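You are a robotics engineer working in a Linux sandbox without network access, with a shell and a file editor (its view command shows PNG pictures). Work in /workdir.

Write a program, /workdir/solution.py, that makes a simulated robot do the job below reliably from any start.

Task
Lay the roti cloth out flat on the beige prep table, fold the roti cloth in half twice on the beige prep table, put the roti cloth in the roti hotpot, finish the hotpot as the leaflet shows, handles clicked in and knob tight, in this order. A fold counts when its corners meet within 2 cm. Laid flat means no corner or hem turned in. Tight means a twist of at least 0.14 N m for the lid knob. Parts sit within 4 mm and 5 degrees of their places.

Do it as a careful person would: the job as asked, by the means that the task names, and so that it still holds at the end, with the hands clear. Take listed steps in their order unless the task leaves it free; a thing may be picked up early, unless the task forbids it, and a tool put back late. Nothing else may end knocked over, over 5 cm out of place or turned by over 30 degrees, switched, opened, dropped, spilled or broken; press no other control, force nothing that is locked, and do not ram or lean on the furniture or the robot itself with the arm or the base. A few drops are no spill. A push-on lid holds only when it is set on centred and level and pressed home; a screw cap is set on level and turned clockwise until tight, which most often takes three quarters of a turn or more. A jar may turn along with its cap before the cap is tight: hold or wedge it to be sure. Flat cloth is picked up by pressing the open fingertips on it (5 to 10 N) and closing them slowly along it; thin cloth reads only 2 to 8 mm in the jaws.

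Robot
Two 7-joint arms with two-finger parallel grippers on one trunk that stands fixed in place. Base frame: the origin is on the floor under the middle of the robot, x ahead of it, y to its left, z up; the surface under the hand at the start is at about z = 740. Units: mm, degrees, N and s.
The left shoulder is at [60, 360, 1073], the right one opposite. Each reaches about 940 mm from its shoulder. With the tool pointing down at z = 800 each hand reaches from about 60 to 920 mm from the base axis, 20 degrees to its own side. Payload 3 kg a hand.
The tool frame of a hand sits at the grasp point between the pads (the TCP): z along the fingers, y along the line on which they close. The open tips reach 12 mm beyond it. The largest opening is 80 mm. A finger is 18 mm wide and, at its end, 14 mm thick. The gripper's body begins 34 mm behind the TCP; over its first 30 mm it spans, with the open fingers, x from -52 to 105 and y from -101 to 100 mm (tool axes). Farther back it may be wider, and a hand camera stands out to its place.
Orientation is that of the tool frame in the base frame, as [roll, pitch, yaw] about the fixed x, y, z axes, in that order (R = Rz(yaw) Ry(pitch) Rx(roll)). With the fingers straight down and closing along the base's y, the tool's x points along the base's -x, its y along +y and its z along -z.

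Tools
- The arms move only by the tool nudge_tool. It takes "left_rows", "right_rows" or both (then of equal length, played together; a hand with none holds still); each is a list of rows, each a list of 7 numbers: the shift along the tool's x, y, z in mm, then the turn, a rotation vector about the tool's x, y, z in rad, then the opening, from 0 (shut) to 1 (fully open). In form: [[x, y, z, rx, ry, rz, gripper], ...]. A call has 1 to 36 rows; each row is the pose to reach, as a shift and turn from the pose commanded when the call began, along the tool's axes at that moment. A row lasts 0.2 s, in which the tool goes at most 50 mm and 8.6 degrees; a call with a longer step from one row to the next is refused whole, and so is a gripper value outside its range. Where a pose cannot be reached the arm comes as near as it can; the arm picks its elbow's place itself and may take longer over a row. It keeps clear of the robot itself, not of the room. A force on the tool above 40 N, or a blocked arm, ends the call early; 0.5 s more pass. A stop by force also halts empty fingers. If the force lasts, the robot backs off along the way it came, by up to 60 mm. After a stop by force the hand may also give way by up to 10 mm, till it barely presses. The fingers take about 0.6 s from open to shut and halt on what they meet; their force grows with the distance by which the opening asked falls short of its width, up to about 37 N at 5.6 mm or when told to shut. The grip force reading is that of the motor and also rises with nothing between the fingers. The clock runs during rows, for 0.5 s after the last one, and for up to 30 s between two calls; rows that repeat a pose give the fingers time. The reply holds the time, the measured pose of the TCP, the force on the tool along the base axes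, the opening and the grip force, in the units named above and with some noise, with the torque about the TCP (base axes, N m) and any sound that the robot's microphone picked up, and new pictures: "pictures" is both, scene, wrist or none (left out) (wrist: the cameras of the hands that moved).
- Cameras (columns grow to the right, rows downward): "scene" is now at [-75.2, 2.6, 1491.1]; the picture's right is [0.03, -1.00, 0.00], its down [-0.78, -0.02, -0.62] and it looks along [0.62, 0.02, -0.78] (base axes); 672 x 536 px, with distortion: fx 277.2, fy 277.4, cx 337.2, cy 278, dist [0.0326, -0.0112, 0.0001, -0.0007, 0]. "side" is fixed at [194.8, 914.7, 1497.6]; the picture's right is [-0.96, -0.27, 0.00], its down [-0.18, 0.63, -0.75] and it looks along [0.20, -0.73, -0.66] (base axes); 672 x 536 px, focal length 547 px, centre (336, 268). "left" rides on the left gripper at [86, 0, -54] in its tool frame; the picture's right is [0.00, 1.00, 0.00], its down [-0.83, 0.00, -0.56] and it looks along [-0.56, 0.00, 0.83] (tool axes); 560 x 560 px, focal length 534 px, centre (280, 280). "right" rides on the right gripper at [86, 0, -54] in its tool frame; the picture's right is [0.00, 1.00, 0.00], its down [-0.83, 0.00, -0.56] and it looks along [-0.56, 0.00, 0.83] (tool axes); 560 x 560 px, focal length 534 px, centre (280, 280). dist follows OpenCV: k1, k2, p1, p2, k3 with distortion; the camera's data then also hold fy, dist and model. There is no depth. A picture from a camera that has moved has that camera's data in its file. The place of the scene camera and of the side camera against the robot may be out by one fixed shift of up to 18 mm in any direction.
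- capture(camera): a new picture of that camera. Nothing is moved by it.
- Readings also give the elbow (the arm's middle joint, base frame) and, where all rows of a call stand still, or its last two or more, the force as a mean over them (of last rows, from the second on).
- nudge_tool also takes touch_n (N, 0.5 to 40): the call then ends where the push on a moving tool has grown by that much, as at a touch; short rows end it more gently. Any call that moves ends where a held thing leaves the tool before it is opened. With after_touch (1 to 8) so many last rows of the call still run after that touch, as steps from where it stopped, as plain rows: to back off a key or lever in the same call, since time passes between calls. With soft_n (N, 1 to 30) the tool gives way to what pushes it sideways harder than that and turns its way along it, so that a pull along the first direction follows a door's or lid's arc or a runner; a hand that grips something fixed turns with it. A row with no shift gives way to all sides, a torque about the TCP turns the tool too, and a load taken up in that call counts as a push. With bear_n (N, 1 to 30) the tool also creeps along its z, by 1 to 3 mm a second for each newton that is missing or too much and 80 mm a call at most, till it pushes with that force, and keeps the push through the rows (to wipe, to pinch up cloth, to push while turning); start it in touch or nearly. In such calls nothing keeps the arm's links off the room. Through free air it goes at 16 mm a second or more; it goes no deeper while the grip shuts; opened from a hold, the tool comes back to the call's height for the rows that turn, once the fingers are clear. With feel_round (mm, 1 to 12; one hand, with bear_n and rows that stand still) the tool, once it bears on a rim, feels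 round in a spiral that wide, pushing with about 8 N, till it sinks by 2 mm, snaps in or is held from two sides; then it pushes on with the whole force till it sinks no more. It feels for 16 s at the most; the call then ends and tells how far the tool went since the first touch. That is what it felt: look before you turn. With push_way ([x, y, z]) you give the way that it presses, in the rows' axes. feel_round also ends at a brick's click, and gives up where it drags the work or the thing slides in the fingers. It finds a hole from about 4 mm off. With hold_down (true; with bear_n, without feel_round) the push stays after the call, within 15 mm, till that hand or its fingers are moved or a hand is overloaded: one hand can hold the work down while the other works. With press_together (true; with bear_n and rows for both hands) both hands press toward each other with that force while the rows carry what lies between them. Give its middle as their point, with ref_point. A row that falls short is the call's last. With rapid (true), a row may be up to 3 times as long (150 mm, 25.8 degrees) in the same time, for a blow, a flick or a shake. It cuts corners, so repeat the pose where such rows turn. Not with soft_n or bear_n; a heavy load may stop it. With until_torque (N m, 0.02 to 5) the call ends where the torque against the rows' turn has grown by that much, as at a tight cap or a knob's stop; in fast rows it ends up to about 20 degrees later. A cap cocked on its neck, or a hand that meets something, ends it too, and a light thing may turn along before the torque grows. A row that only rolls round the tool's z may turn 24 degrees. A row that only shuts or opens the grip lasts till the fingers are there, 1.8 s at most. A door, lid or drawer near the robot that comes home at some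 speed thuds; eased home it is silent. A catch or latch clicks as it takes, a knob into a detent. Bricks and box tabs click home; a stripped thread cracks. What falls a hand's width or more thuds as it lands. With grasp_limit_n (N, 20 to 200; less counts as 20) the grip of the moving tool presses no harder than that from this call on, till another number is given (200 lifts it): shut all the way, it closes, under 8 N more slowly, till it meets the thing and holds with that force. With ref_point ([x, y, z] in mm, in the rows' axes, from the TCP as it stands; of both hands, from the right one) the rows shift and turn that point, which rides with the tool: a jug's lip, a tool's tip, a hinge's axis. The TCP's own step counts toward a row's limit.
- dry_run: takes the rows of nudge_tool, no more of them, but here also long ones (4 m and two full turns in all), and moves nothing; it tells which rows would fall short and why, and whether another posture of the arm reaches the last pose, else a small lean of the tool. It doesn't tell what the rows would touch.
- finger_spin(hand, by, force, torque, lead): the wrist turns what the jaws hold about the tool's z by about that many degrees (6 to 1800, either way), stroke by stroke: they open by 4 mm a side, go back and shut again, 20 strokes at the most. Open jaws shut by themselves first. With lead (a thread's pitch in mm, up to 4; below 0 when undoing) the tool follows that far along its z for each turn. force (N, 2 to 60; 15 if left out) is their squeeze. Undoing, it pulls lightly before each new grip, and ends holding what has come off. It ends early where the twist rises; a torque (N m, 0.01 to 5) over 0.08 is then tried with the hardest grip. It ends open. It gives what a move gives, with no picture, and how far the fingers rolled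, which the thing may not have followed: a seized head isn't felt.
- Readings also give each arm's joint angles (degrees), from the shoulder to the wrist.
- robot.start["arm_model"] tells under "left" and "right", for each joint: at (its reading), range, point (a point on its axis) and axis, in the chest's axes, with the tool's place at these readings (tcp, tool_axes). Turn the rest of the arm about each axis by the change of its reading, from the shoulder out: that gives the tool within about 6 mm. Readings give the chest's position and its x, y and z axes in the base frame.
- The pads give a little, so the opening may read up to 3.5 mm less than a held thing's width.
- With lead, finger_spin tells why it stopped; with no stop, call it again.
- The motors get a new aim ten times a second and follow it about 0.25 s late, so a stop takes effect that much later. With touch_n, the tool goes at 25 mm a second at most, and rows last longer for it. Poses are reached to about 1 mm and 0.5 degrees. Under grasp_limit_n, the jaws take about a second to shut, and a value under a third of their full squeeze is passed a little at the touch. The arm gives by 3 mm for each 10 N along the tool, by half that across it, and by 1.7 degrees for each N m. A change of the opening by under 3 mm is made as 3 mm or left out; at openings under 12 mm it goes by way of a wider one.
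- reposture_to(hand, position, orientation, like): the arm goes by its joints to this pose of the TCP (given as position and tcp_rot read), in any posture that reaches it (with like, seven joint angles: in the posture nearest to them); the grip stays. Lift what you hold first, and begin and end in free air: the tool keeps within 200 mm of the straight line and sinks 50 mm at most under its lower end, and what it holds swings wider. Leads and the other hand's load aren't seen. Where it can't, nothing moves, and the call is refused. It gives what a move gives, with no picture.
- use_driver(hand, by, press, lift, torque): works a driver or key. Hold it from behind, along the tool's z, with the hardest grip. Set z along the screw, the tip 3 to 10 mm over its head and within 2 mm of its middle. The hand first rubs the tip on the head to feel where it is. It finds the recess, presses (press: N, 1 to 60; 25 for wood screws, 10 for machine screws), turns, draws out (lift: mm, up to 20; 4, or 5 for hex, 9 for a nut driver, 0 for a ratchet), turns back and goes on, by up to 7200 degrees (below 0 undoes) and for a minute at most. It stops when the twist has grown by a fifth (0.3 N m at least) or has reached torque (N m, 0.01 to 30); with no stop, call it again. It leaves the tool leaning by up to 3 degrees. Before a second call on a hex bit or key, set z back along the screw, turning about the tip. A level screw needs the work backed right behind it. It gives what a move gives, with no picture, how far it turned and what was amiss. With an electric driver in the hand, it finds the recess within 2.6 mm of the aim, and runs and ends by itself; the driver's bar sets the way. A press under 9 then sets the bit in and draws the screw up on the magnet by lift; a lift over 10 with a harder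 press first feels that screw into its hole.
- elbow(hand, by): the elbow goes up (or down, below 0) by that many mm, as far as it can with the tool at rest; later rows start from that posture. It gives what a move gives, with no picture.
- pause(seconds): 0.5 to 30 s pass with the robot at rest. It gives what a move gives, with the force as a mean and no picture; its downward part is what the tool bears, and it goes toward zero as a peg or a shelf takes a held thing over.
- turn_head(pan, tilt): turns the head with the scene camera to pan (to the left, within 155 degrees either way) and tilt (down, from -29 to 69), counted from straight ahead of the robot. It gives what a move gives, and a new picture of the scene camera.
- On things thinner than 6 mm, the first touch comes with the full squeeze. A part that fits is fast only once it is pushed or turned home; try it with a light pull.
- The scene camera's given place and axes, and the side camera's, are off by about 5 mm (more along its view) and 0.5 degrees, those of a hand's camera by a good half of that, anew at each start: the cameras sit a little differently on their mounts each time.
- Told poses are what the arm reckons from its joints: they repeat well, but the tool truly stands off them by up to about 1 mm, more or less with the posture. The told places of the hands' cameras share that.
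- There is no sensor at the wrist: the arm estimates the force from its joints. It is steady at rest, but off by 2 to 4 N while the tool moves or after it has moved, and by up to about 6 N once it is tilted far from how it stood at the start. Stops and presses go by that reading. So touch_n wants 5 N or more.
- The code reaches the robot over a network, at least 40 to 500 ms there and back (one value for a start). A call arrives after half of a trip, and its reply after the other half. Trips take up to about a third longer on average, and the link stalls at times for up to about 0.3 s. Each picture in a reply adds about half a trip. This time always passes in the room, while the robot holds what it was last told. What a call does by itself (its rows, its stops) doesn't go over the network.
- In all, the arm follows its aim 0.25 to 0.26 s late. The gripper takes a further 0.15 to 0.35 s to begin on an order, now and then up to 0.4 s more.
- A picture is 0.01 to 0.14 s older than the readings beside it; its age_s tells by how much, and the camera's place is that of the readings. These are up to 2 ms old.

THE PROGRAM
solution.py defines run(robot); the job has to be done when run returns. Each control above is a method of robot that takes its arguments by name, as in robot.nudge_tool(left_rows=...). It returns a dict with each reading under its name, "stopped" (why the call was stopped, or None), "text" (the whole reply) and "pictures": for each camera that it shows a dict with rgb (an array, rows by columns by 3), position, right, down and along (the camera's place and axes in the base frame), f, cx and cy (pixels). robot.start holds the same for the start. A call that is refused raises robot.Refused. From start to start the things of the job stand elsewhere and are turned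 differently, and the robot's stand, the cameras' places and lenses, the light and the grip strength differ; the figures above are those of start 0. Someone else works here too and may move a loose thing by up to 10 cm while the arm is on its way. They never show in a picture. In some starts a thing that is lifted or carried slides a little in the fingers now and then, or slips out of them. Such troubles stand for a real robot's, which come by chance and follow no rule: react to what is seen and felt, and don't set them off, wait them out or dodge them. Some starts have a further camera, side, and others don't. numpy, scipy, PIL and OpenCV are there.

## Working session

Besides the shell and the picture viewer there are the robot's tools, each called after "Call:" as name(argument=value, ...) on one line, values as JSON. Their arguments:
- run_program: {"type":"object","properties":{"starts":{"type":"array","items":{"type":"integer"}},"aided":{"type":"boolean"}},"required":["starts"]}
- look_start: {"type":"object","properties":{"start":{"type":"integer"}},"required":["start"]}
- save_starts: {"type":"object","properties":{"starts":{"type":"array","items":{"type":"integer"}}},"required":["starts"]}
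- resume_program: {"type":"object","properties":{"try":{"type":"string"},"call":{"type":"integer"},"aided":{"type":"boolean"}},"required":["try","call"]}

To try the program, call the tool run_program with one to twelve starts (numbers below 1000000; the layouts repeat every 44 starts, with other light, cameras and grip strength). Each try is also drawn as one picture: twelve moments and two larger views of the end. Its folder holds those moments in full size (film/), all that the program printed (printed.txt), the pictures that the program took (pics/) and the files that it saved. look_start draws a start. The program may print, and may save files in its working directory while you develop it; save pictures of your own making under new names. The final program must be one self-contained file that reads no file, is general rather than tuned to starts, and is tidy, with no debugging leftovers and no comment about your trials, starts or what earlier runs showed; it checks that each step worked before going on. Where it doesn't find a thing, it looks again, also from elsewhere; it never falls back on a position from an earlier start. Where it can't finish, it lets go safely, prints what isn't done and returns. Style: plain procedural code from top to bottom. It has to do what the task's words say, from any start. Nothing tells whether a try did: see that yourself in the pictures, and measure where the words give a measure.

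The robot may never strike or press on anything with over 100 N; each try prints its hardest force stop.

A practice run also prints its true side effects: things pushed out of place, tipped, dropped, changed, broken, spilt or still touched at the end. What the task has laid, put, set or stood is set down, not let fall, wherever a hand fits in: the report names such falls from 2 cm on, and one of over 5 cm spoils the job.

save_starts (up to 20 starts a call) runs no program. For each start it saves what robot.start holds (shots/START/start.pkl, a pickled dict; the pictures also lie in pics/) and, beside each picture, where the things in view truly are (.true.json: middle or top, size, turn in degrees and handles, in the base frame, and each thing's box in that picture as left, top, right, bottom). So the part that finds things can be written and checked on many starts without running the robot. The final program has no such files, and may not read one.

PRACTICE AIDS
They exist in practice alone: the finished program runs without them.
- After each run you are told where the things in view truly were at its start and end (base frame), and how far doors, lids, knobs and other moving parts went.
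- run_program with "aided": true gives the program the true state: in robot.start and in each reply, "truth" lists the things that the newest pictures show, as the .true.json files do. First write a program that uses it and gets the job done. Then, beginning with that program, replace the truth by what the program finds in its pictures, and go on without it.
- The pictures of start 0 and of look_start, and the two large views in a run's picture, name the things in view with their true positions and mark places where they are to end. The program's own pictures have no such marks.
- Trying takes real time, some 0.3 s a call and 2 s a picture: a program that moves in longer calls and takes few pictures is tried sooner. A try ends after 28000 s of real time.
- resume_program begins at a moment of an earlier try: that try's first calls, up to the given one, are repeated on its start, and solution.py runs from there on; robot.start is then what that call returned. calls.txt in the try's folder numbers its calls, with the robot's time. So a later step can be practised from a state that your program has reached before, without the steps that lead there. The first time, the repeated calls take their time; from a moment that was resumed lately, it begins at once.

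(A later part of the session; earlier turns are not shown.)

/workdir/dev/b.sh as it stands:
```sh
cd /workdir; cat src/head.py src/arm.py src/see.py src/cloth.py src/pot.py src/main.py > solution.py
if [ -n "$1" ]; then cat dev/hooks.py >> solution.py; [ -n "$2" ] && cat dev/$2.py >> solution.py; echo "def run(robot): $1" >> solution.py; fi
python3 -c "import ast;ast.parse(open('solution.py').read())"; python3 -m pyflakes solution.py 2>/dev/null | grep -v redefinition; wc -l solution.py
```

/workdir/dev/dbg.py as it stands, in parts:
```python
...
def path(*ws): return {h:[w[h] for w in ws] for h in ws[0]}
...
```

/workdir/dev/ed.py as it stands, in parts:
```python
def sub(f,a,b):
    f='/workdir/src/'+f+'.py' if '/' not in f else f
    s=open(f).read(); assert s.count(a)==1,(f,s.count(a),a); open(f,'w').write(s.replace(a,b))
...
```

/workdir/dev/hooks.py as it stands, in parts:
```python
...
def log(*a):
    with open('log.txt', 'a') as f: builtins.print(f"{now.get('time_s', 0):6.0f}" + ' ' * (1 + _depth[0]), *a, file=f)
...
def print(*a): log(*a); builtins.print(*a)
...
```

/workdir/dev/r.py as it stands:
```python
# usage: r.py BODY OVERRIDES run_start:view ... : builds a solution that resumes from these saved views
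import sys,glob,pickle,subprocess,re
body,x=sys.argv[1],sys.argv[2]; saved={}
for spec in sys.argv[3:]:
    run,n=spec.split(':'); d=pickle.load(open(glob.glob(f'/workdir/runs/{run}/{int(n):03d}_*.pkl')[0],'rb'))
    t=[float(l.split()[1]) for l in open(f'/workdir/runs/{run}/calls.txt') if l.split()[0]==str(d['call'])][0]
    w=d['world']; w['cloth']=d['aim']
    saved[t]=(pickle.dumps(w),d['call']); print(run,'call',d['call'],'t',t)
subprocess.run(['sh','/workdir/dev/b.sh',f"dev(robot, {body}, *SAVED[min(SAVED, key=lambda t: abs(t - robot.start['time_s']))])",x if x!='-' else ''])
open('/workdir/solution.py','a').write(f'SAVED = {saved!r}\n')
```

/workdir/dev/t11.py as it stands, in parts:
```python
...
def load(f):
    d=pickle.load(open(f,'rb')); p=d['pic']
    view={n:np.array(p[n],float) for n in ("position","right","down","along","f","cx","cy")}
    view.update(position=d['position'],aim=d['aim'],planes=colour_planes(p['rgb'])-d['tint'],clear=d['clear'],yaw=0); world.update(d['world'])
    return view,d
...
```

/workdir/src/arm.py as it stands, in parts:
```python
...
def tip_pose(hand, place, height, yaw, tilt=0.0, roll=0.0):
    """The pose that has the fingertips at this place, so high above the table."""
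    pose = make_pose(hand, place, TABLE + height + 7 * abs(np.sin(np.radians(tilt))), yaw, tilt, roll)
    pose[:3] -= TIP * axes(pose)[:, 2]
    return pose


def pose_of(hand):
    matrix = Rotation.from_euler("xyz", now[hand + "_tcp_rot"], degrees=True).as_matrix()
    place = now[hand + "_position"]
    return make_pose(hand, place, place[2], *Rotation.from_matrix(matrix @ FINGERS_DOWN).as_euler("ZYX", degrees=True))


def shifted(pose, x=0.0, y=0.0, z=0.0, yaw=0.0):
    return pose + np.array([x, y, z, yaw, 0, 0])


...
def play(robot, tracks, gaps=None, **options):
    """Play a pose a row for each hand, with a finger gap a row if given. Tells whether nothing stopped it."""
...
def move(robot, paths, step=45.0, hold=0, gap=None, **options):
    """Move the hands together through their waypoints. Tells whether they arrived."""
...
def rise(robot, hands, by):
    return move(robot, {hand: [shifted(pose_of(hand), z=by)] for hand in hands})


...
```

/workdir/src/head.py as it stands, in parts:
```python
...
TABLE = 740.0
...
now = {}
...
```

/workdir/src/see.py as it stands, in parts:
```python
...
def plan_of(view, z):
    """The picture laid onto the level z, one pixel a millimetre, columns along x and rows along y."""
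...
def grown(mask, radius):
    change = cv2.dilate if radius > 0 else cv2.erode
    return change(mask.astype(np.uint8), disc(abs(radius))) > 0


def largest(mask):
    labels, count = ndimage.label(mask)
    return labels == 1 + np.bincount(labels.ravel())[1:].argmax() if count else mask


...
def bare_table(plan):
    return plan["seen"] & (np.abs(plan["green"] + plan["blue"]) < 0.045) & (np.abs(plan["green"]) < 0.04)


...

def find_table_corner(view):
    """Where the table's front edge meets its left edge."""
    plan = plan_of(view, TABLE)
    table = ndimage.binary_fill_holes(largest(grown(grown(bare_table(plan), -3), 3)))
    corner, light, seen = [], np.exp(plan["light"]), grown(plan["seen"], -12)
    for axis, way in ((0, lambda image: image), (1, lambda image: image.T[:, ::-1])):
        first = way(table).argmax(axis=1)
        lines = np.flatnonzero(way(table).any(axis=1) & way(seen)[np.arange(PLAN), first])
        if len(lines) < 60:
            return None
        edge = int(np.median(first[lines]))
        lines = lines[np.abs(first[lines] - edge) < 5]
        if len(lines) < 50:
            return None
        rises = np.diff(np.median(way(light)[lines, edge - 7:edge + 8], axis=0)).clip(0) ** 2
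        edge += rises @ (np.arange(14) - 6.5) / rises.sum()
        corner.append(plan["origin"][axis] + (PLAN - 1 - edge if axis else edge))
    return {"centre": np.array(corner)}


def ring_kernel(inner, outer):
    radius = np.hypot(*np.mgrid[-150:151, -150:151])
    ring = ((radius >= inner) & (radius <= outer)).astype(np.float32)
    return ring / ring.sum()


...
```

```bash
cd /workdir && sed 's/np.float64//g' runs/073_start8/log.txt | cut -c1-520
```

```text
   158  plain5 (True, (756.6), (756.6), 1.3, 1.3, (753.4), 6.2) (True, (757.9), (757.9), 0.7, 0.7, (753.9), 2.9) (True, (756.6), (756.6), 0.3, 0.3, (753.4), 36.6) (True, (756.7), (756.7), 0.2, 0.2, (753.6), 34.5) (True, (757.2), (757.2), 0.3, 0.3, (753.7), 15.4) (True, (756.6), (756.6), 1.6, 1.6, (753.9), 2.3) (True, (757.8), (757.8), 1.0, 1.0, (753.7), 1.4) (True, (756.2), (756.2), 1.3, 1.3, (753.8), 6.5)
   202  cap5 (True, (756.7), (756.7), 0.6, 0.6, (753.7), 2.5) (True, (757.0), (757.0), 1.5, 1.5, (753.7), 4.2) (True, (756.6), (756.6), 1.6, 1.6, (753.6), 1.6) (True, (756.8), (756.8), 0.8, 0.8, (753.6), 24.0) (True, (757.0), (757.0), 0.6, 0.6, (753.7), 13.4) (True, (756.2), (756.2), 0.2, 0.2, (753.5), 19.1) (True, (756.4), (756.4), 1.0, 1.0, (753.7), 7.9) (True, (756.0), (756.0), 1.6, 1.6, (753.5), 3.3)
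   246  cap2 (True, (754.1), (754.1), 1.1, 1.1, (753.6), 5.9) (True, (753.7), (753.7), 7.1, 7.1, (753.8), 3.0) (True, (754.4), (754.4), 1.5, 1.5, (753.9), 2.3) (True, (753.7), (753.7), 6.9, 6.9, (753.7), 3.4) (True, (753.9), (753.9), 1.2, 1.2, (753.5), 11.1) (True, (754.0), (754.0), 0.9, 0.9, (753.7), 1.7) (True, (754.7), (754.7), 1.6, 1.6, (753.7), 8.2) (True, (753.5), (753.5), 17.1, 17.1, (753.8), 10.4)
   288  plain2 (True, (753.8), (753.8), 3.9, 3.9, (753.8), 6.9) (True, (753.6), (753.6), 2.9, 2.9, (753.5), 9.3) (True, (754.1), (754.1), 1.2, 1.2, (753.8), 2.7) (True, (753.8), (753.8), 2.4, 2.4, (753.8), 2.1) (True, (753.6), (753.6), 2.7, 2.7, (753.6), 3.1) (True, (753.8), (753.8), 8.2, 8.2, (753.5), 13.4) (True, (754.2), (754.2), -0.1, -0.1, (753.6), 2.5) (True, (754.2), (754.2), 1.5, 1.5, (753.5), 25.4)
   288  END cpu 2 {left:[0.6,-0.9,-4.1] right:[0,0,0]}
```

```bash
cd /workdir && cat > dev/x8.py <<'E'
def bear_test(robot):
    for name, rows in (('touch3', 3), ('touch6', 6), ('pos', 0)):
        out = []
        for i in range(10):
            pose = tip_pose('left', [450, 441], 12, -90)
            move(robot, {'left': [pose]}, gap=80)
            move(robot, {'left': [shifted(pose, z=-15)]}, step=4, touch_n=6); z0 = pose_of('left')[2]; f0 = now['left_ft_force'][2]
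            p = shifted(pose, z=pose_of('left')[2] - pose[2])
            ok = play(robot, {'left': [p] * rows}, bear_n=8) if rows else play(robot, {'left': [shifted(p, z=-2.5)] * 2})
            out.append((ok, round(z0, 1), f0, round(pose_of('left')[2], 1), now['left_ft_force'][2]))
            rise(robot, ['left'], 50)
        log(name, *out)
E
python3 dev/r.py bear_test x8 072_start8:16
```

```text
1330 solution.py
072_start8 call 45 t 114.8
```

Call:
resume_program(try="072_start8", call=45)

```text
start 8: the program ran to its end; ended at 269 s after 120 calls; force stops 0; side effects: none; picture: runs/074_start8/film.png
truly, at the start (base frame, mm): roti cloth middle [398.0, 225.0, 752.0], its own corners [[312.0, 236.0, 741.0], [356.0, 271.0, 770.0], [520.0, 300.0, 741.0], [416.0, 121.0, 741.0]], 35% lying open; beige prep table top [645.0, -80.0, 740.0], turned -90.0 degrees; roti hotpot top [469.0, 8.0, 752.0], turned 131.0 degrees; roti hotpot middle [469.0, 8.0, 775.0], turned 131.0 degrees; hotpot lid middle [517.0, -590.0, 758.0], turned 147.0 degrees; lid knob middle [382.0, -284.0, 758.0], turned -97.0 degrees; hotpot handle middle [430.0, -290.0, 778.0], turned -97.0 degrees; hotpot handle middle [493.0, -297.0, 778.0], turned -97.0 degrees; handle tray middle [442.0, -291.0, 750.0], turned -97.0 degrees; hotpot leaflet middle [806.0, 83.0, 873.0], turned -94.0 degrees
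truly, at the end (base frame, mm): roti cloth middle [454.0, 498.0, 741.0], its own corners [[643.0, 498.0, 741.0], [455.0, 302.0, 741.0], [269.0, 497.0, 741.0], [453.0, 693.0, 743.0]], 99% lying open; roti hotpot top [469.0, 8.0, 752.0], turned 131.0 degrees; roti hotpot middle [469.0, 8.0, 775.0], turned 131.0 degrees; hotpot lid middle [517.0, -590.0, 758.0], turned 147.0 degrees; lid knob middle [382.0, -284.0, 758.0], turned -97.0 degrees; hotpot handle middle [430.0, -290.0, 778.0], turned -97.0 degrees; hotpot handle middle [493.0, -297.0, 778.0], turned -97.0 degrees; handle tray middle [442.0, -291.0, 750.0], turned -97.0 degrees
```

```bash
cd /workdir && sed 's/np.float64//g' runs/074_start8/log.txt | grep -v '!!' | cut -c1-520;  grep '!!' runs/074_start8/log.txt | head -3
```

```text
   166  touch3 (True, (754.1), 0.6, (753.8), 4.0) (True, (753.8), 1.6, (753.5), 21.9) (True, (753.8), 1.1, (753.8), 3.7) (True, (753.8), 2.0, (753.5), 24.3) (True, (753.8), 0.4, (753.6), 8.1) (True, (753.8), 1.2, (753.5), 22.5) (True, (753.8), 1.9, (753.6), 6.7) (True, (753.8), 0.6, (753.8), 3.8) (True, (753.6), 0.4, (753.4), 18.3) (True, (753.6), 1.8, (753.5), 10.5)
   221  touch6 (True, (753.7), 1.3, (753.6), 7.6) (True, (753.8), 1.0, (753.6), 13.7) (True, (753.7), 1.9, (753.6), 9.1) (True, (753.6), 1.5, (753.5), 8.3) (True, (753.7), 0.1, (753.7), 4.7) (True, (753.8), 0.4, (753.7), 12.8) (True, (753.6), 1.6, (753.6), 6.8) (True, (753.9), 1.2, (753.7), 3.2) (True, (753.8), 2.3, (753.7), 4.2) (True, (753.8), 1.1, (753.7), 5.4)
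   269  pos (True, (753.8), 1.9, (753.6), 7.8) (True, (753.7), 2.5, (753.6), 14.7) (True, (754.0), 0.6, (753.6), 8.9) (True, (753.9), 1.4, (753.7), 4.1) (True, (753.6), 1.5, (753.5), 8.1) (True, (753.6), 0.4, (753.5), 4.1) (True, (753.7), 1.9, (753.4), 5.5) (True, (754.0), 1.4, (753.8), 7.9) (True, (753.7), 1.6, (753.5), 8.5) (True, (754.1), 1.1, (753.8), 6.5)
   269  END cpu 2 {left:[0.6,-0.9,-4.1] right:[0,0,0]}
   117  !! stopped in row 5 (left hand): the force on the tool changed by as much as was asked; the commanded pose now lies on the row's line, as far along as the tool got (call 47)
   122  !! stopped in row 5 (left hand): the force on the tool changed by as much as was asked; the commanded pose now lies on the row's line, as far along as the tool got (call 51)
   127  !! stopped in row 5 (left hand): the force on the tool changed by as much as was asked; the commanded pose now lies on the row's line, as far along as the tool got (call 55)
```

```bash
cd /workdir && grep -h potglance runs/072_*/log.txt | cut -c1-150; cat > dev/t16.py <<'E'
import glob,pickle,sys,numpy as np,os
for run in sorted(glob.glob('runs/0[4-7]*_start*')):
    fs=sorted(glob.glob(run+'/*.pkl')); last={}
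    for f in fs:
        try: d=pickle.load(open(f,'rb'))
        except Exception: continue
        for t in d.get('truth') or []:
            if 'centre' not in t or t['name'] not in ('roti hotpot','handle tray','hotpot leaflet'): continue
            c=np.array(t['centre'][:2]); n=t['name']
            if n in last and np.linalg.norm(c-last[n][0])>12: print(run,n,last[n],c,os.path.basename(f))
            last[n]=(c,os.path.basename(f))
E
timeout 500 python3 dev/t16.py | head -30
```

```text
   262   potglance {centre:[521,3.9] sockets:114.5 radius:126.8} {centre:[525.8,3.6] sockets:114.2 radius:127.4}
   258   potglance None {centre:[615,19.6] sockets:55.2 radius:127.4}
   273   potglance {centre:[612.3,17.8] sockets:20 radius:127.4} {centre:[615,19.9] sockets:55.5 radius:127.5}
   287   potglance None {centre:[497.6,-133.3] sockets:105.8 radius:127.3}
   285   potglance None {centre:[631.4,-157] sockets:172 radius:127.5}
   291   potglance None {centre:[631.4,-157] sockets:172 radius:127.5}
   297   potglance None {centre:[631.4,-157] sockets:172 radius:127.5}
   276   potglance {centre:[588.8,-93.3] sockets:64.5 radius:127.2} {centre:[588.9,-93.1] sockets:58.5 radius:127.4}
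   492   potglance {centre:[609.9,-30.6] sockets:170.8 radius:126.1} {centre:[611.6,-30] sockets:169.8 radius:127.4}
   276   potglance {centre:[486.6,67.2] sockets:11.2 radius:125.1} {centre:[485.5,68.1] sockets:10.2 radius:127.4}
runs/049_start7 roti hotpot (array([547., -19.]), '03_over.pkl') [550. -37.] 04_laid.pkl
runs/069_start50 roti hotpot (array([489.,  68.]), '017_locate.pkl') [459.  61.] 018_locate.pkl
```

```bash
cd /workdir && cut -c1-170 runs/069_start50/log.txt | grep -n -B12 -A8 '#18' | head -50; cat > dev/t16.py <<'E'
import glob,pickle,sys,numpy as np,os
for run in sorted(glob.glob('runs/0[4-7]*_start*')):
    fs=sorted(glob.glob(run+'/*.pkl')); last={}
    for f in fs:
        try: d=pickle.load(open(f,'rb'))
        except Exception: continue
        for t in d.get('truth') or []:
            if 'centre' not in t or t['name'] not in ('hotpot lid','lid knob'): continue
            c=np.array(t['centre']); n=t['name']
            if n in last and np.linalg.norm(c-last[n][0])>12 and c[2]<800: print(run,n,last[n],c,os.path.basename(f))
            last[n]=(c,os.path.basename(f))
E
timeout 500 python3 dev/t16.py | head -30
```

```text
runs/066_start12 hotpot lid (array([ 551., -644.,  758.]), '015_locate.pkl') [ 509. -560.  758.] 016_locate.pkl
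runs/068_start44 lid knob (array([ 350., -385.,  758.]), '017_locate.pkl') [ 407. -259.  754.] 018_drops.pkl
runs/068_start45 lid knob (array([ 445., -397.,  758.]), '017_locate.pkl') [ 455. -420.  758.] 018_drops.pkl
runs/068_start45 hotpot lid (array([ 613., -685.,  758.]), '022_locate.pkl') [ 606. -556.  764.] 023_drops.pkl
runs/068_start46 lid knob (array([ 385., -400.,  758.]), '013_locate.pkl') [ 376. -429.  758.] 014_drops.pkl
runs/068_start46 lid knob (array([ 376., -429.,  758.]), '018_locate.pkl') [ 439. -278.  754.] 019_drops.pkl
runs/068_start46 hotpot lid (array([ 427., -714.,  758.]), '023_locate.pkl') [ 423. -476.  797.] 024_drops.pkl
runs/068_start47 lid knob (array([ 508., -288.,  758.]), '017_locate.pkl') [ 551. -181.  754.] 018_drops.pkl
runs/068_start47 hotpot lid (array([ 685., -647.,  758.]), '022_locate.pkl') [ 666. -319.  774.] 023_drops.pkl
runs/068_start50 lid knob (array([ 343., -213.,  758.]), '017_locate.pkl') [ 387. -131.  754.] 018_drops.pkl
runs/068_start51 lid knob (array([ 469., -280.,  758.]), '017_locate.pkl') [ 395. -107.  757.] 018_drops.pkl
runs/068_start51 hotpot lid (array([ 605., -573.,  758.]), '022_locate.pkl') [ 575. -314.  779.] 023_drops.pkl
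runs/068_start53 lid knob (array([ 396., -289.,  758.]), '018_locate.pkl') [ 303. -115.  754.] 019_drops.pkl
```

```bash
cd /workdir && cut -c1-170 runs/069_start50/log.txt | sed -n 20,75p | grep -v "press_down\|feel_down"; echo; cut -c1-150 runs/066_start12/log.txt | grep -B8 -A6 '#1[56]' | head -40
```

```text
    53   MOVE SHORT {'right': ('[632.3,94.5,880.2,100.2,0.2,0.1]', '[634.9,95.7,896.7,100.7,-0.2,-0.4]', '[34.7,44.9,5,80.1,-4.4,55.3,-59.4]')}
    58   #9 hotpot {centre:[488.9,67.7] sockets:10.8 radius:127.4} ('err', '[0.9,-0.3]', 101.0)
    58   take handle [425.2,-219.6] (call 29)
    63    #11 handle {centre:[391.1,-218.2] top:807 heading:83.8} ('err', '[0.1,-0.2]', -96.0)
    68     -> 800.5 gaps 79.9 36.2
    69    -> [390.6,-218.3,800.5,83.6,0.2,-0.2] gaps 79.9 11.3
    69   carry handle [342.5,39.9,837,100.8,0,0] (call 36)
    74    -> True gaps 79.9 11.3
    74    !! stopped in row 8 (right hand): the force on the tool changed by as much as was asked; the commanded pose now lies on the row's line, as far along as the tool
    77    -> 836.8 gaps 79.9 11.3
    77    !! heard: snap (call 40)
    80    -> 835.5 gaps 79.9 11.3
    83  fit_lid (call 42)
    88   #12 hotpot {centre:[489.1,67.9] sockets:10.5 radius:127.4} ('err', '[0.1,-0.1]', 101.0)
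    88   take lid [435.2,-499.6] (call 44)
    94    #14 lid {centre:[401.1,-535.3] top:776.6} ('err', '[0.1,-0.3]', -125.0)
   100     -> 779.8 gaps 79.9 25.4
   101    -> [401.6,-536.2,779.8,17.7,-0.1,-0.1] gaps 79.9 5.1
   101   carry lid [489.1,67.9,842,89.9,0,0] (call 51)
   110    -> True gaps 79.9 5.1
   110    !! stopped in row 9 (right hand): the force on the tool changed by as much as was asked; the commanded pose now lies on the row's line, as far along as the tool
   113    -> 842.4 gaps 79.9 5.1
   115    -> 842.4 gaps 79.9 5.1
   124   #15 lid {centre:[489.3,67.3] top:839.3} ('err', '[0.3,-0.7]', -53.0)
   124  fit_knob (call 59)
   126   #16 lid {centre:[489.6,67] top:839.4} ('err', '[0.6,-1]', -53.0)
   126   take knob [343.5,-213.5] (call 61)
   130    reposture right [-8.9,-52.1,56.7,153.7,7.6,68.5,-83.6] [49.5,-28.7,1.4,152.3,-30.1,76.3,-49.3]
   132    #17 knob {centre:[343.2,-213] top:774 heading:88} ('err', '[0.2,-0]', -96.0)
   139     -> 768.7 gaps 79.9 54.0
   141    -> [343.6,-212.6,768.7,-0.2,-0.2,-0.1] gaps 79.9 34.8
   141   carry knob [489.6,67,857,89.8,0,0] (call 67)
   147    -> True gaps 79.9 33.5
   147    !! stopped in row 4 (right hand): the force on the tool changed by as much as was asked; the commanded pose now lies on the row's line, as far along as the tool
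   149    -> 866.9 gaps 79.9 33.5
   151    -> 866.9 gaps 79.9 33.5
   168    -> 866.5 gaps 79.9 33.5
   168   carry knob [343.6,-212.6,768.7,-0.2,-0.2,-0.1] (call 72)
   172    -> True gaps 79.9 33.5
   172    !! stopped in row 15 (right hand): the force on the tool changed by as much as was asked; the commanded pose now lies on the row's line, as far along as the too
   177    -> 781.2 gaps 79.9 33.5
   190   #19 lid {centre:[440.8,-34.5] top:846.5} ('err', '[0.8,-0.5]', -88.0)
   190   take knob [344.5,-211.8] (call 81)
   193    #20 knob {centre:[344.8,-212.1] top:774 heading:19.4} ('err', '[0.8,-0.1]', -105.0)

    79  W  gap 11.5 HELD handle [0,0,24] yaw -0 tilt 0
    79  press_down 24 (call 60)
    82   -> 838.1 gaps 80.0 11.5
    86  MOVE SHORT {'right': ('[664.3,-130.9,896.3,63.2,0.1,-0.4]', '[665.9,-130.4,908.6,63.2,-0.3,-0.2]', '[26.7,28.9,-6.4,105.3,3.7,45.9,-44.7]')}
    86  W  gap 35.5 MOVED handle [666,-129,814] by 18 yaw -117.0 tilt 0 hand [664,-131,896]
    86  fit_lid (call 64)
    91   #13 hotpot {centre:[532,-65.2] sockets:154.2 radius:127.5} ('err', '[0,-0.2]', 64.0)
    91   take lid _ [518.9,-627.9] 776 779 25 5.3 _ (call 67)
    98    #15 lid {centre:[551.1,-644.2] radius:106.7} ('err', '[0.1,-0.2]', 173.0)
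   103    W  gap 25.3 MOVED ot lid [509,-560,758] by 94 yaw 173.0 tilt 0 hand [552,-644,809]
   117    #17 lid {centre:[509.2,-560.9] radius:106.7} ('err', '[0.2,-0.9]', 173.0)
   124    W  gap 24.6 HELD ot lid [1,0,21] yaw -28 tilt 0
   126    -> [509.2,-560.9] gaps 80.0 5.2
   127   W  gap 5.2 HELD ot lid [0,0,21] yaw -28 tilt 0
   134   W  gap 5.2 HELD ot lid [1,0,22] yaw -27 tilt 0
```

```bash
cd /workdir && cut -c1-190 runs/069_start50/log.txt | sed -n 62,100p; diff <(sed -n '/^def holds_part/,/^def check_right/p' runs/069_start50/solution.py | head -70) <(sed -n '/^def holds_part/,/^def check_right/p' src/pot.py); grep -n "carried at" runs/069_start50/solution.py | head -3
```

```text
   149    -> 866.9 gaps 79.9 33.5
   149   press_down 8 (call 70)
   151    -> 866.9 gaps 79.9 33.5
   151   press_down 8 (call 71)
   168    -> 866.5 gaps 79.9 33.5
   168   carry knob [343.6,-212.6,768.7,-0.2,-0.2,-0.1] (call 72)
   172    -> True gaps 79.9 33.5
   172   feel_down [343.6,-212.6,766.7,-0.2,-0.2,-0.1] (call 74)
   172    !! stopped in row 15 (right hand): the force on the tool changed by as much as was asked; the commanded pose now lies on the row's line, as far along as the tool got (call 75)
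   177    -> 781.2 gaps 79.9 33.5
   190   #19 lid {centre:[440.8,-34.5] top:846.5} ('err', '[0.8,-0.5]', -88.0)
   190   take knob [344.5,-211.8] (call 81)
   193    #20 knob {centre:[344.8,-212.1] top:774 heading:19.4} ('err', '[0.8,-0.1]', -105.0)
   199    feel_down [344.8,-212.1,768.5,0,0,0] (call 84)
   200     -> 769.4 gaps 79.9 53.5
   202    -> [344.9,-211.3,769.4,0,-0.2,0.4] gaps 79.9 34.0
   202   carry knob [440.8,-34.5,857,85.5,0,0] (call 86)
   208    -> True gaps 79.9 34.0
   208   feel_down [440.8,-34.5,848,85.5,0,0] (call 88)
   208    !! stopped in row 3 (right hand): the force on the tool changed by as much as was asked; the commanded pose now lies on the row's line, as far along as the tool got (call 89)
   209    -> 865.4 gaps 79.9 34.0
   209   press_down 8 (call 89)
   212    -> 865.4 gaps 79.9 34.0
   212   press_down 8 (call 90)
   229    -> 865.3 gaps 79.9 34.0
   229   carry knob [344.9,-211.3,769.4,0,-0.2,0.4] (call 91)
   233    -> True gaps 79.9 34.0
   233   feel_down [344.9,-211.3,767.4,0,-0.2,0.4] (call 93)
   233    !! stopped in row 16 (right hand): the force on the tool changed by as much as was asked; the commanded pose now lies on the row's line, as far along as the tool got (call 94)
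   238    -> 769.6 gaps 79.9 34.0
   251   #22 lid {centre:[445.6,-37.3] top:846.9} ('err', '[0.6,-0.3]', -87.0)
   251   take knob [344.3,-211.4] (call 100)
   254    #23 knob {centre:[344.3,-211.4] top:774 heading:147.1} ('err', '[0.3,-0.4]', -105.0)
   259    feel_down [344.3,-211.4,768.5,0,0,0] (call 103)
   261     -> 768 gaps 79.9 54.0
   263    -> [343.9,-211.8,768.6,0.1,-0.2,0.5] gaps 79.9 34.0
   263   carry knob [445.6,-37.3,857,84.9,0,0] (call 105)
   268    -> True gaps 79.9 34.0
   268   feel_down [445.6,-37.3,848,84.9,0,0] (call 107)
2c2
<     return grip["right"] == 0 and abs(gap_of("right") - GRIPS[name]["width"]) < 2.5
---
>     return grip["right"] == 0 and gap_of("right") > GRIPS[name]["width"] / 2
19c19
<     rise(robot, ["right"], 60)
---
>     rise(robot, ["right"], 70)
39,40c39
<             set_gap(robot, "right", 0)
<             if holds_part(name):
---
>             if abs(set_gap(robot, "right", 0) - GRIPS[name]["width"]) < 2.5:
59c58
<             return
---
>             return let_part_go(robot, name)
39:GRIPS = {"handle": {"below top": 6, "gap": 36, "width": 11.5, "carried at": 877},
40:         "lid": {"below top": -3, "gap": 25, "width": 5.3, "carried at": 895},
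41:         "knob": {"below top": 5.5, "gap": 54, "width": 35, "carried at": 880}}
```

View /workdir/runs/069_start50/film.png

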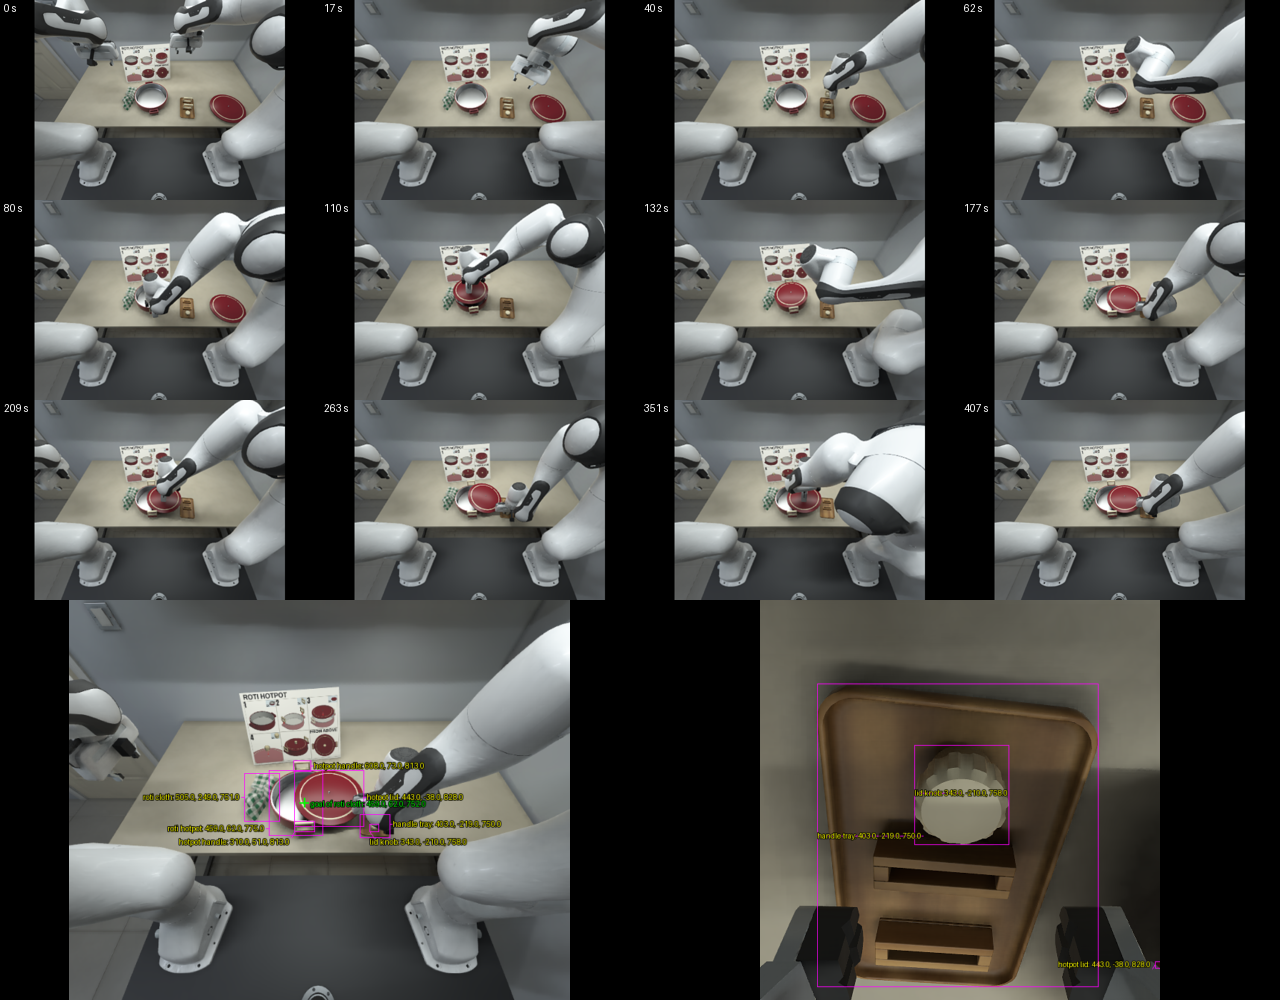

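```bash
cd /workdir && cat dev/t11.py | head -30; cat > dev/t17.py <<'E'
import sys,glob; sys.path.insert(0,'/workdir/dev')
from t11 import *
ims=[]
for f in sorted(glob.glob('runs/072_start19/*.pkl'))[1:]:
    d,v=load(f); r=find_table_corner(v); print(f,r,v['position'].round())
    plan=plan_of(v,TABLE); im=cv2.resize(d['pic']['rgb'],(320,320)); m=cv2.resize(np.dstack([bare_table(plan)*255]*3).astype(np.uint8),(320,320))
    ims.append(np.vstack([im,m]))
cv2.imwrite('dev/v.png',np.hstack(ims)[...,::-1])
E
python3 dev/t17.py
```

```text
import sys; sys.path.insert(0,'/workdir/dev')
import pickle,glob,re
src=''.join(open(f'/workdir/src/{n}.py').read() for n in ('head','arm','see','cloth','pot')); exec(src)
def load(f):
    d=pickle.load(open(f,'rb')); p=d['pic']
    view={n:np.array(p[n],float) for n in ("position","right","down","along","f","cx","cy")}
    view.update(position=d['position'],aim=d['aim'],planes=colour_planes(p['rgb'])-d['tint'],clear=d['clear'],yaw=0); world.update(d['world'])
    return view,d
def things(d,name): return [t for t in d['truth'] or [] if t['name']==name and 'centre' in t]Traceback (most recent call last):
  File "/workdir/dev/t17.py", line 5, in <module>
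    d,v=load(f); r=find_table_corner(v); print(f,r,v['position'].round())
                   ~~~~~~~~~~~~~~~~~^^^
  File "<string>", line 381, in find_table_corner
  File "<string>", line 331, in plan_of
KeyError: 'along'
```

```bash
cd /workdir && sed -i 's/d,v=load/v,d=load/' dev/t17.py && python3 dev/t17.py
```

```text
runs/072_start19/002_locate.pkl {'centre': array([243.40529558, 671.46431511])} [ 399.  599. 1210.]
runs/072_start19/003_locate.pkl {'centre': array([243.10211761, 669.49217381])} [ 243.  670. 1211.]
runs/072_start19/004_g.pkl {'centre': array([247.06216209, 664.52692953])} [ 303.  608. 1210.]
runs/072_start19/005_g.pkl None [ 303.  608. 1210.]
runs/072_start19/006_g.pkl None [ 302.  608. 1210.]
runs/072_start19/007_g.pkl None [ 302.  608. 1211.]
```

View /workdir/dev/v.png

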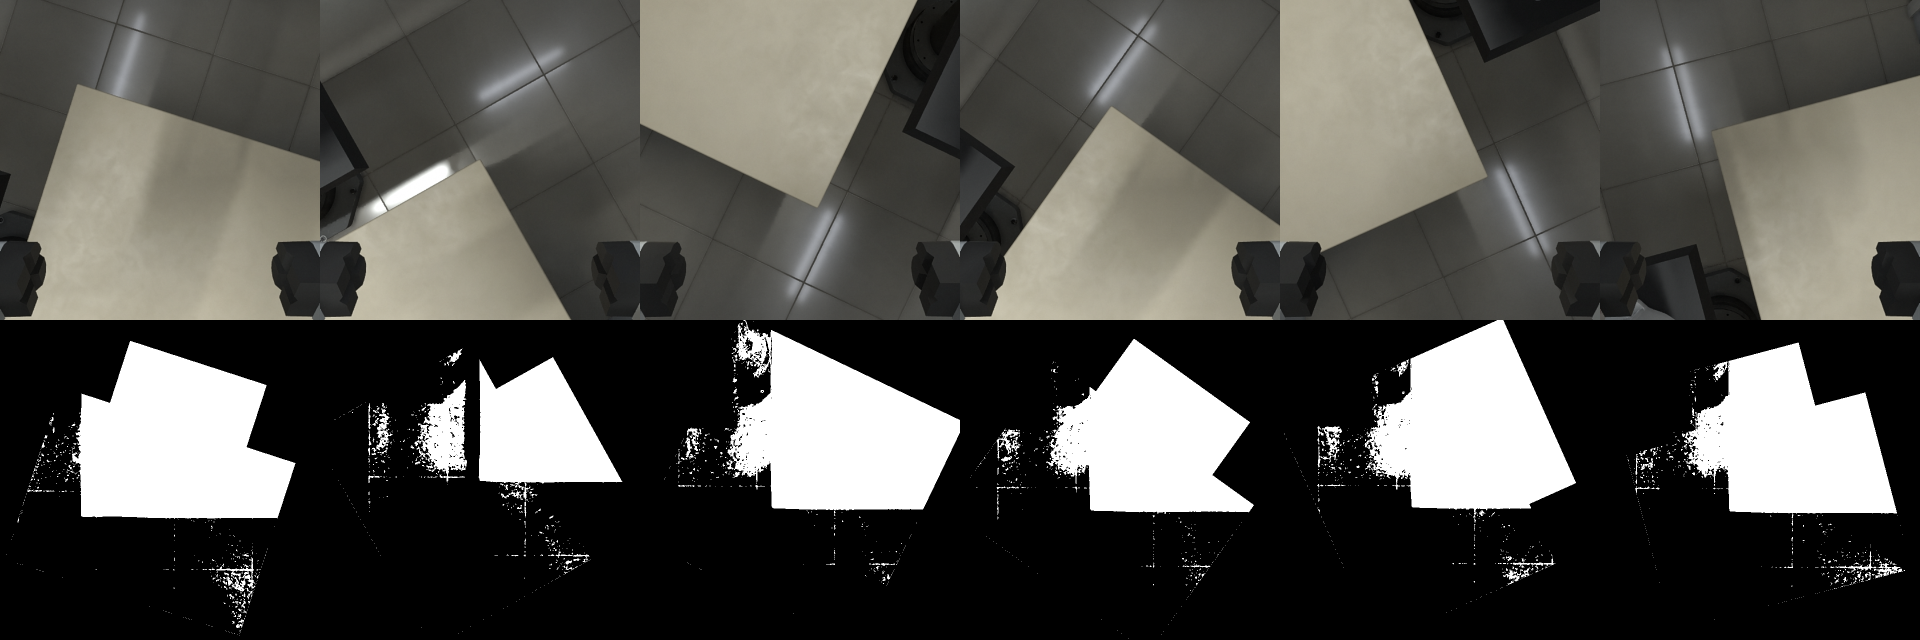

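```bash
cd /workdir && cat > dev/t17.py <<'E'
import sys,glob; sys.path.insert(0,'/workdir/dev')
from t11 import *
import t11
seen=set()
for run in sorted(glob.glob('runs/0[5-7]*_start*')):
    s=run.split('start')[1]
    fs=sorted(glob.glob(run+'/00[2-5]_*.pkl'))
    if s in seen or not fs or 'corner' not in open(run+'/log.txt').read()[:200]: continue
    seen.add(s); out=[]
    for f in fs:
        try: v,d=load(f)
        except Exception as e: continue
        plan=plan_of(v,TABLE); b=bare_table(plan); L=plan['light']
        r=find_table_corner(v)
        fr=d['world'].get('front'); c=r['centre'] if r else np.array([245,670])
        on=plan['seen']&(plan['x']>c[0]+10)&(plan['y']<c[1]-10)&b; off=plan['seen']&((plan['x']<c[0]-10)|(plan['y']>c[1]+10))
        top=np.percentile(L[b],90)
        out.append('%.2f/%.2f/%.2f'%(np.percentile(L[on],1)-top,np.percentile(L[off],90)-top,(off&b).sum()/off.sum()))
    print(s,*out)
E
python3 dev/t17.py
```

```text
0 -0.38/-0.48/0.03 -0.29/-0.48/0.09 -0.18/-0.54/0.08 -0.96/-0.50/0.06
16 -0.38/-0.28/0.00 -0.20/-0.52/0.00 -0.45/-0.43/0.00 -2.42/-2.01/0.00
3 -0.24/-0.20/0.01 -0.18/-0.41/0.01 -0.23/-0.25/0.01 -2.31/-2.00/0.00
1 -0.34/-0.40/0.00 -0.17/-0.47/0.01 -0.31/-0.41/0.00 -2.34/-1.95/0.00
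10 -0.42/-0.52/0.00 -0.17/-0.51/0.01 -0.45/-0.52/0.00 -1.11/-1.94/0.20
11 -0.43/-0.34/0.00 -0.17/-0.46/0.00 -0.42/-0.43/0.00 -1.11/-2.08/0.01
13 -0.45/-0.47/0.01 -0.19/-0.51/0.02 -0.51/-0.54/0.01 -0.45/-0.16/0.42
2 -0.39/-0.52/0.01 -0.29/-0.53/0.01 -0.17/-0.50/0.03 -0.41/-0.54/0.01
4 -0.38/-0.46/0.00 -0.30/-0.45/0.01 -0.23/-0.56/0.02 -0.39/-0.47/0.01
5 -0.41/-0.52/0.00 -0.28/-0.50/0.01 -0.16/-0.48/0.02 -0.43/-0.53/0.00
6 -0.28/-0.54/0.00 -0.32/-0.31/0.00 -0.28/-0.58/0.00 -0.34/-0.36/0.00
8 -0.34/-0.54/0.00 -0.33/-0.45/0.00 -0.20/-0.53/0.01 -0.39/-0.50/0.00
9 -0.35/-0.54/0.01 -0.33/-0.43/0.02 -0.22/-0.62/0.04 -0.41/-0.49/0.02
22 -0.28/-0.39/0.00 -0.14/-0.39/0.01 -0.32/-0.45/0.00 -2.36/-1.83/0.00
29 -0.35/-0.54/0.00 -0.16/-0.55/0.03 -0.41/-0.54/0.00 -2.22/-1.85/0.15
7 -0.31/-0.34/0.00 -0.16/-0.42/0.00 -0.34/-0.36/0.00 -0.44/-0.13/0.33
17 -0.31/-0.56/0.00 -0.31/-0.50/0.02 -0.19/-0.53/0.04 -0.38/-0.51/0.01
19 -0.40/-0.62/0.04 -0.30/-0.56/0.09 -0.13/-0.56/0.12 -0.45/-0.61/0.08
24 -0.49/-0.50/0.00 -0.19/-0.52/0.04 -0.44/-0.52/0.00 -2.36/-2.07/0.04
```

```bash
cd /workdir && cat > dev/t17.py <<'E'
import sys,glob; sys.path.insert(0,'/workdir/dev')
from t11 import *
import t11
old=find_table_corner
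s=open('src/see.py').read(); a=s.index('def find_table_corner'); b=s.index('def ring_kernel')
new=s[a:b].replace('''    table = ndimage.binary_fill_holes(largest(grown(grown(bare_table(plan), -3), 3)))
''','''    smooth = ndimage.gaussian_gradient_magnitude(plan["light"], 1.5) < 0.035
    table = ndimage.binary_fill_holes(grown(largest(grown(bare_table(plan) & smooth, -3)), 5))
''')
exec(new)
seen=set()
for run in sorted(glob.glob('runs/0[5-7]*_start*'),reverse=True):
    s=run.split('start')[1]
    fs=sorted(glob.glob(run+'/00[2-7]_*.pkl'))
    if s in seen or not fs or 'corner' not in open(run+'/log.txt').read()[:200]: continue
    seen.add(s); out=[]
    for f in fs:
        try: v,d=load(f)
        except Exception as e: continue
        if v['aim'][1]<450: continue
        r0,r1=old(v),find_table_corner(v)
        out.append((None if r0 is None else r0['centre'].round(1).tolist(), None if r1 is None else (r1['centre']-(r0['centre'] if r0 else 0)).round(1).tolist()))
    print(s,*out)
E
python3 dev/t17.py
```

```text
8 ([246.3, 718.2], [0.0, -0.0]) ([246.5, 719.2], [-0.0, -0.0]) ([246.1, 720.4], [-0.0, -0.0]) ([245.2, 718.4], [-0.0, -0.0])
6 ([245.9, 768.3], [0.0, 0.0]) ([246.9, 769.1], [-0.0, -0.0]) ([246.2, 768.6], [-0.0, -0.0]) ([245.1, 768.7], [-0.0, 0.0])
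3 ([390.8, 664.4], [0.0, -0.0]) ([401.1, 671.8], [-0.0, 0.0]) ([391.6, 664.2], [0.0, 0.0])
24 ([348.5, 615.8], [-0.1, -0.0]) ([347.6, 623.7], [-0.0, -0.0]) ([348.5, 615.9], [-0.0, 0.0])
22 ([397.9, 569.0], [-0.0, -0.0]) ([396.9, 571.2], [0.0, 0.0]) ([395.8, 567.0], [-0.0, 0.0])
2 ([245.3, 621.8], [0.0, 0.0]) ([245.7, 621.5], [-0.0, -0.0]) ([244.7, 615.1], [0.0, -0.0]) ([244.5, 621.9], [0.0, 0.0])
19 ([243.4, 671.5], [0.1, 0.0]) ([243.1, 669.5], [-0.0, -0.0]) ([247.1, 664.5], [0.1, 0.0]) (None, [241.9, 670.4]) (None, [244.0, 664.1]) (None, [244.8, 671.7])
17 ([252.5, 567.1], [0.0, -0.0]) ([254.7, 570.0], [-0.1, -0.0]) ([241.3, 573.1], [-0.1, 0.0]) ([251.9, 566.1], [-0.0, -0.0])
16 ([398.6, 718.4], [0.0, -0.0]) ([390.4, 719.6], [0.0, -0.0]) ([398.9, 719.1], [0.0, -0.0])
13 ([347.4, 717.4], [-0.0, -0.0]) ([345.0, 720.2], [-0.0, -0.0]) ([347.6, 716.9], [0.0, -0.0])
7 ([347.0, 719.4], [-0.0, 0.0]) ([344.8, 717.6], [0.0, 0.0]) ([346.9, 720.4], [0.0, 0.0])
5 ([246.8, 669.6], [0.0, 0.0]) ([248.5, 669.7], [-0.4, -0.0]) ([248.7, 669.0], [0.0, -0.0]) ([245.7, 669.5], [0.0, 0.0])
4 ([244.6, 615.2], [-0.0, 0.0]) ([249.4, 614.9], [0.0, 0.0]) ([249.1, 623.3], [-0.0, -0.0]) ([245.3, 614.6], [-0.0, -0.0])
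29 ([294.4, 572.8], [0.0, -0.1]) ([296.8, 568.6], [-0.0, -0.0]) ([295.7, 572.6], [0.0, -0.0])
11 ([395.0, 664.1], [0.0, 0.0]) ([397.1, 669.6], [0.0, -0.0]) ([396.7, 663.9], [-0.0, 0.0])
9 ([241.1, 721.1], [-0.0, 0.0]) ([242.7, 718.4], [0.0, -0.0]) ([250.0, 720.4], [0.0, 0.0]) ([241.4, 719.0], [0.0, -0.0])
1 ([346.3, 618.0], [-0.0, -0.0]) ([346.4, 618.0], [0.0, 0.0]) ([345.9, 617.9], [0.0, 0.0])
0 ([243.3, 619.3], [0.0, -0.0]) ([246.9, 619.5], [0.0, -0.0]) ([243.1, 620.9], [0.2, -0.0]) (None, [244.3, 619.3]) ([243.8, 621.1], [0.1, -0.3]) ([243.8, 619.7], [0.0, -0.1])
10 ([295.4, 666.6], [-0.0, -0.0]) ([295.8, 667.0], [0.0, -0.0]) ([294.9, 666.7], [0.0, -0.0])
```

```bash
cd /workdir && python3 - <<'E'
import sys; sys.path.insert(0,'/workdir/dev')
from ed import *
sub('see','''    table = ndimage.binary_fill_holes(largest(grown(grown(bare_table(plan), -3), 3)))
''','''    smooth = ndimage.gaussian_gradient_magnitude(plan["light"], 1.5) < 0.035
    table = ndimage.binary_fill_holes(grown(largest(grown(bare_table(plan) & smooth, -3)), 5))
''')
E
cat dev/ed.py; cat dev/t15.py; python3 dev/t15.py 072 | cut -c1-200; grep -v "over_cloth\|-> True" runs/072_start17/log.txt | sed -n 28,62p | cut -c1-210
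```

```text
def sub(f,a,b):
    f='/workdir/src/'+f+'.py' if '/' not in f else f
    s=open(f).read(); assert s.count(a)==1,(f,s.count(a),a); open(f,'w').write(s.replace(a,b))
def func(f,name,new):
    import re
    f='/workdir/src/'+f+'.py'; s=open(f).read()
    m=re.search(r'^def '+name+r'\(.*?(?=^def |^# -----|\Z)',s,re.S|re.M); assert m,name
    open(f,'w').write(s[:m.start()]+(new.strip('\n')+'\n\n\n' if new else '')+s[m.end():])
exec(open('/workdir/dev/t11.py').read())
from scipy.spatial.distance import pdist
for d_ in sorted(glob.glob(f'runs/{sys.argv[1]}_*')):
    s = open(d_ + '/log.txt').read(); out = []
    for m in re.finditer(r'#(\d+) cloth a=(\S+)', s[s.rindex('let_cloth_go'):]):
        v, d = load(glob.glob(f'{d_}/{int(m[1]):03d}_*.pkl')[0]); t = things(d, 'roti cloth')[0]; c = np.array(t['own_corners']); D = np.sort(pdist(c))
        inpot = np.linalg.norm(t['centre'][:2] - world['pot']['centre']) < 100
        cl = find_cloth(v, 759 if inpot else 747); b = box_of(cl)
        out.append(f"#{m[1]}{'P' * int(inpot)} {D[1] if D[-1] > 200 else D[-1]:.0f}mm {int(lies_true(cl, b, 16 if D[-1] > 200 else 8))}")
    print(d_[-7:], ' | '.join(out))
start13 #16 6mm 1 | #17 6mm 1 | #19 7mm 1 | #20 8mm 1 | #21 8mm 1 | #24 7mm 1 | #26 12mm 1 | #28P 8mm 1
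start16 #17 6mm 1 | #18 6mm 1 | #20 5mm 1 | #21 6mm 1 | #22 6mm 1 | #25 6mm 1 | #27 9mm 1 | #31P 12mm 1
start17 #26 8mm 1 | #27 8mm 1 | #29 9mm 1 | #30 7mm 0 | #31 7mm 0 | #34 6mm 1 | #37 8mm 1 | #40 6mm 1 | #42 7mm 1 | #45 6mm 1 | #48 6mm 1 | #51 6mm 1 | #54 5mm 1 | #57 5mm 1 | #60 6mm 1 | #63 4mm 1 | 
   202    #25 cloth a=0.98 [456,334] D100 P100 W100 P100 box [275.9,273.2,156.5] ('[[527,155,745],[275,268,741],[384,514,741],[630,406,741]]', 0.99, 750.0) (call 81)
   202    -> [[277.4,270.2],[528.2,153.9],[629.7,407],[385.7,512.7]] gaps 79.9 79.9
   202   pinch {right:[410.6,230.5,755,67.1,0,0] left:[499.9,441.4,755,-112.9,0,0]} (call 81)
   224   let_cloth_go (call 86)
   237   #26 cloth a=0.50 [456,226] D99 P97 W100 P100 box [275.2,138.9,89.3] ('[[520,87,745],[514,90,741],[515,367,741],[519,361,741]]', 0.49, 757.0) (call 93)
   237  fold_again (call 93)
   237   push_over_edge 275 (call 93)
   239    #27 cloth a=0.50 [455,226] D100 P98 W100 P100 box [274.5,139,89.5] ('[[520,87,745],[514,90,741],[515,367,741],[519,361,741]]', 0.49, 757.0) (call 95)
   250    slide [456,302,-90] [454,529,-90] gap 80 True 
   253    #29 cloth a=0.48 [455,446] D100 P100 box [273.8,139.3,90.7] ('[[523,315,746],[517,318,741],[514,591,729],[518,589,737]]', 0.5, 757.0) (call 102)
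   253    -> [[456.1,313.5],0.7] gaps 79.9 50.0
   253   scoop 473.5 (call 102)
   263    -> 2.2 gaps 2.2 50.0
   279   #30 cloth a=0.25 [455,384] W81 P65 D82 P99 box [140.8,137.2,89] ('[[522,315,743],[516,317,741],[518,316,745],[521,315,744]]', 0.27, 774.0) (call 110)
   279   -> False gaps 79.5 50.0
   279  fold_once (call 110)
   279   spread (call 110)
   281    #31 cloth a=0.26 [456,384] W77 P65 D83 P99 box [141,139,90] ('[[522,315,743],[516,317,741],[518,316,745],[521,315,744]]', 0.27, 774.0) (call 112)
   305    slide [484,412,50] [451,209,-90] gap 52 True 
   310    #34 cloth a=0.25 [458,251] D100 P100 W94 P66 box [140.5,139,130.4] ('[[361,258,742],[367,260,741],[364,257,744],[362,258,743]]', 0.28, 752.0) (call 122)
   331    slide [451,256,-180] [449,243,-90] gap 80 True 
   336    #37 cloth a=0.26 [458,251] P66 D100 P100 W90 box [141.2,139.3,40] ('[[449,153,742],[446,160,741],[449,157,744],[449,155,743]]', 0.28, 752.0) (call 132)
   359    slide [456,242,-40] [463,239,90] gap 80 True 
   368    #40 cloth a=0.26 [457,235] P100 W85 P65 D100 box [140.4,139.9,170.5] ('[[538,291,742],[534,286,741],[534,290,744],[536,291,743]]', 0.28, 751.0) (call 142)
   389    slide [448,233,-40] [463,240,90] gap 80 True OFF [462.2,357,802.2,89.3,0.1,0.1]
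   396    reposture left [144.1,44.1,-130.4,143.8,-2,63,-97.6] [2.1,-28.5,17.3,142.6,-27.6,69.3,-75.9]
   401    #42 cloth a=0.26 [458,362] D100 P100 W87 P66 box [140.1,139.9,119.1] ('[[363,392,742],[370,392,741],[367,389,744],[365,390,743]]', 0.27, 751.0) (call 151)
   422    slide [421,353,-170] [458,202,-90] gap 80 True 
   427    #45 cloth a=0.26 [457,240] P66 D100 P100 W70 box [140.4,140.1,108.4] ('[[410,153,742],[411,159,741],[414,156,744],[412,154,743]]', 0.27, 759.0) (call 161)
   449    slide [416,230,-170] [458,191,-90] gap 80 True 
   454    #48 cloth a=0.26 [457,232] W95 P84 D100 P100 box [140.1,139.7,8.1] ('[[534,171,742],[528,173,741],[532,175,744],[533,173,743]]', 0.27, 751.0) (call 171)
   472    slide [448,205,-120] [461,223,-90] gap 80 True 
   477    #51 cloth a=0.26 [456,250] W98 P96 D100 P100 box [139.8,139.5,37.5] ('[[553,235,742],[547,233,741],[549,237,744],[551,236,743]]', 0.27, 751.0) (call 181)
   496    slide [433,227,-120] [446,213,-90] gap 80 True 
   500    #54 cloth a=0.26 [455,243] P100 W100 P97 D100 box [139.4,138.4,157.7] ('[[546,279,742],[543,276,741],[543,280,744],[544,280,743]]', 0.27, 751.0) (call 191)Traceback (most recent call last):
  File "/workdir/dev/t15.py", line 5, in <module>
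    for m in re.finditer(r'#(\d+) cloth a=(\S+)', s[s.rindex('let_cloth_go'):]):
                                                    ~~~~~~~~^^^^^^^^^^^^^^^^
ValueError: substring not found
```

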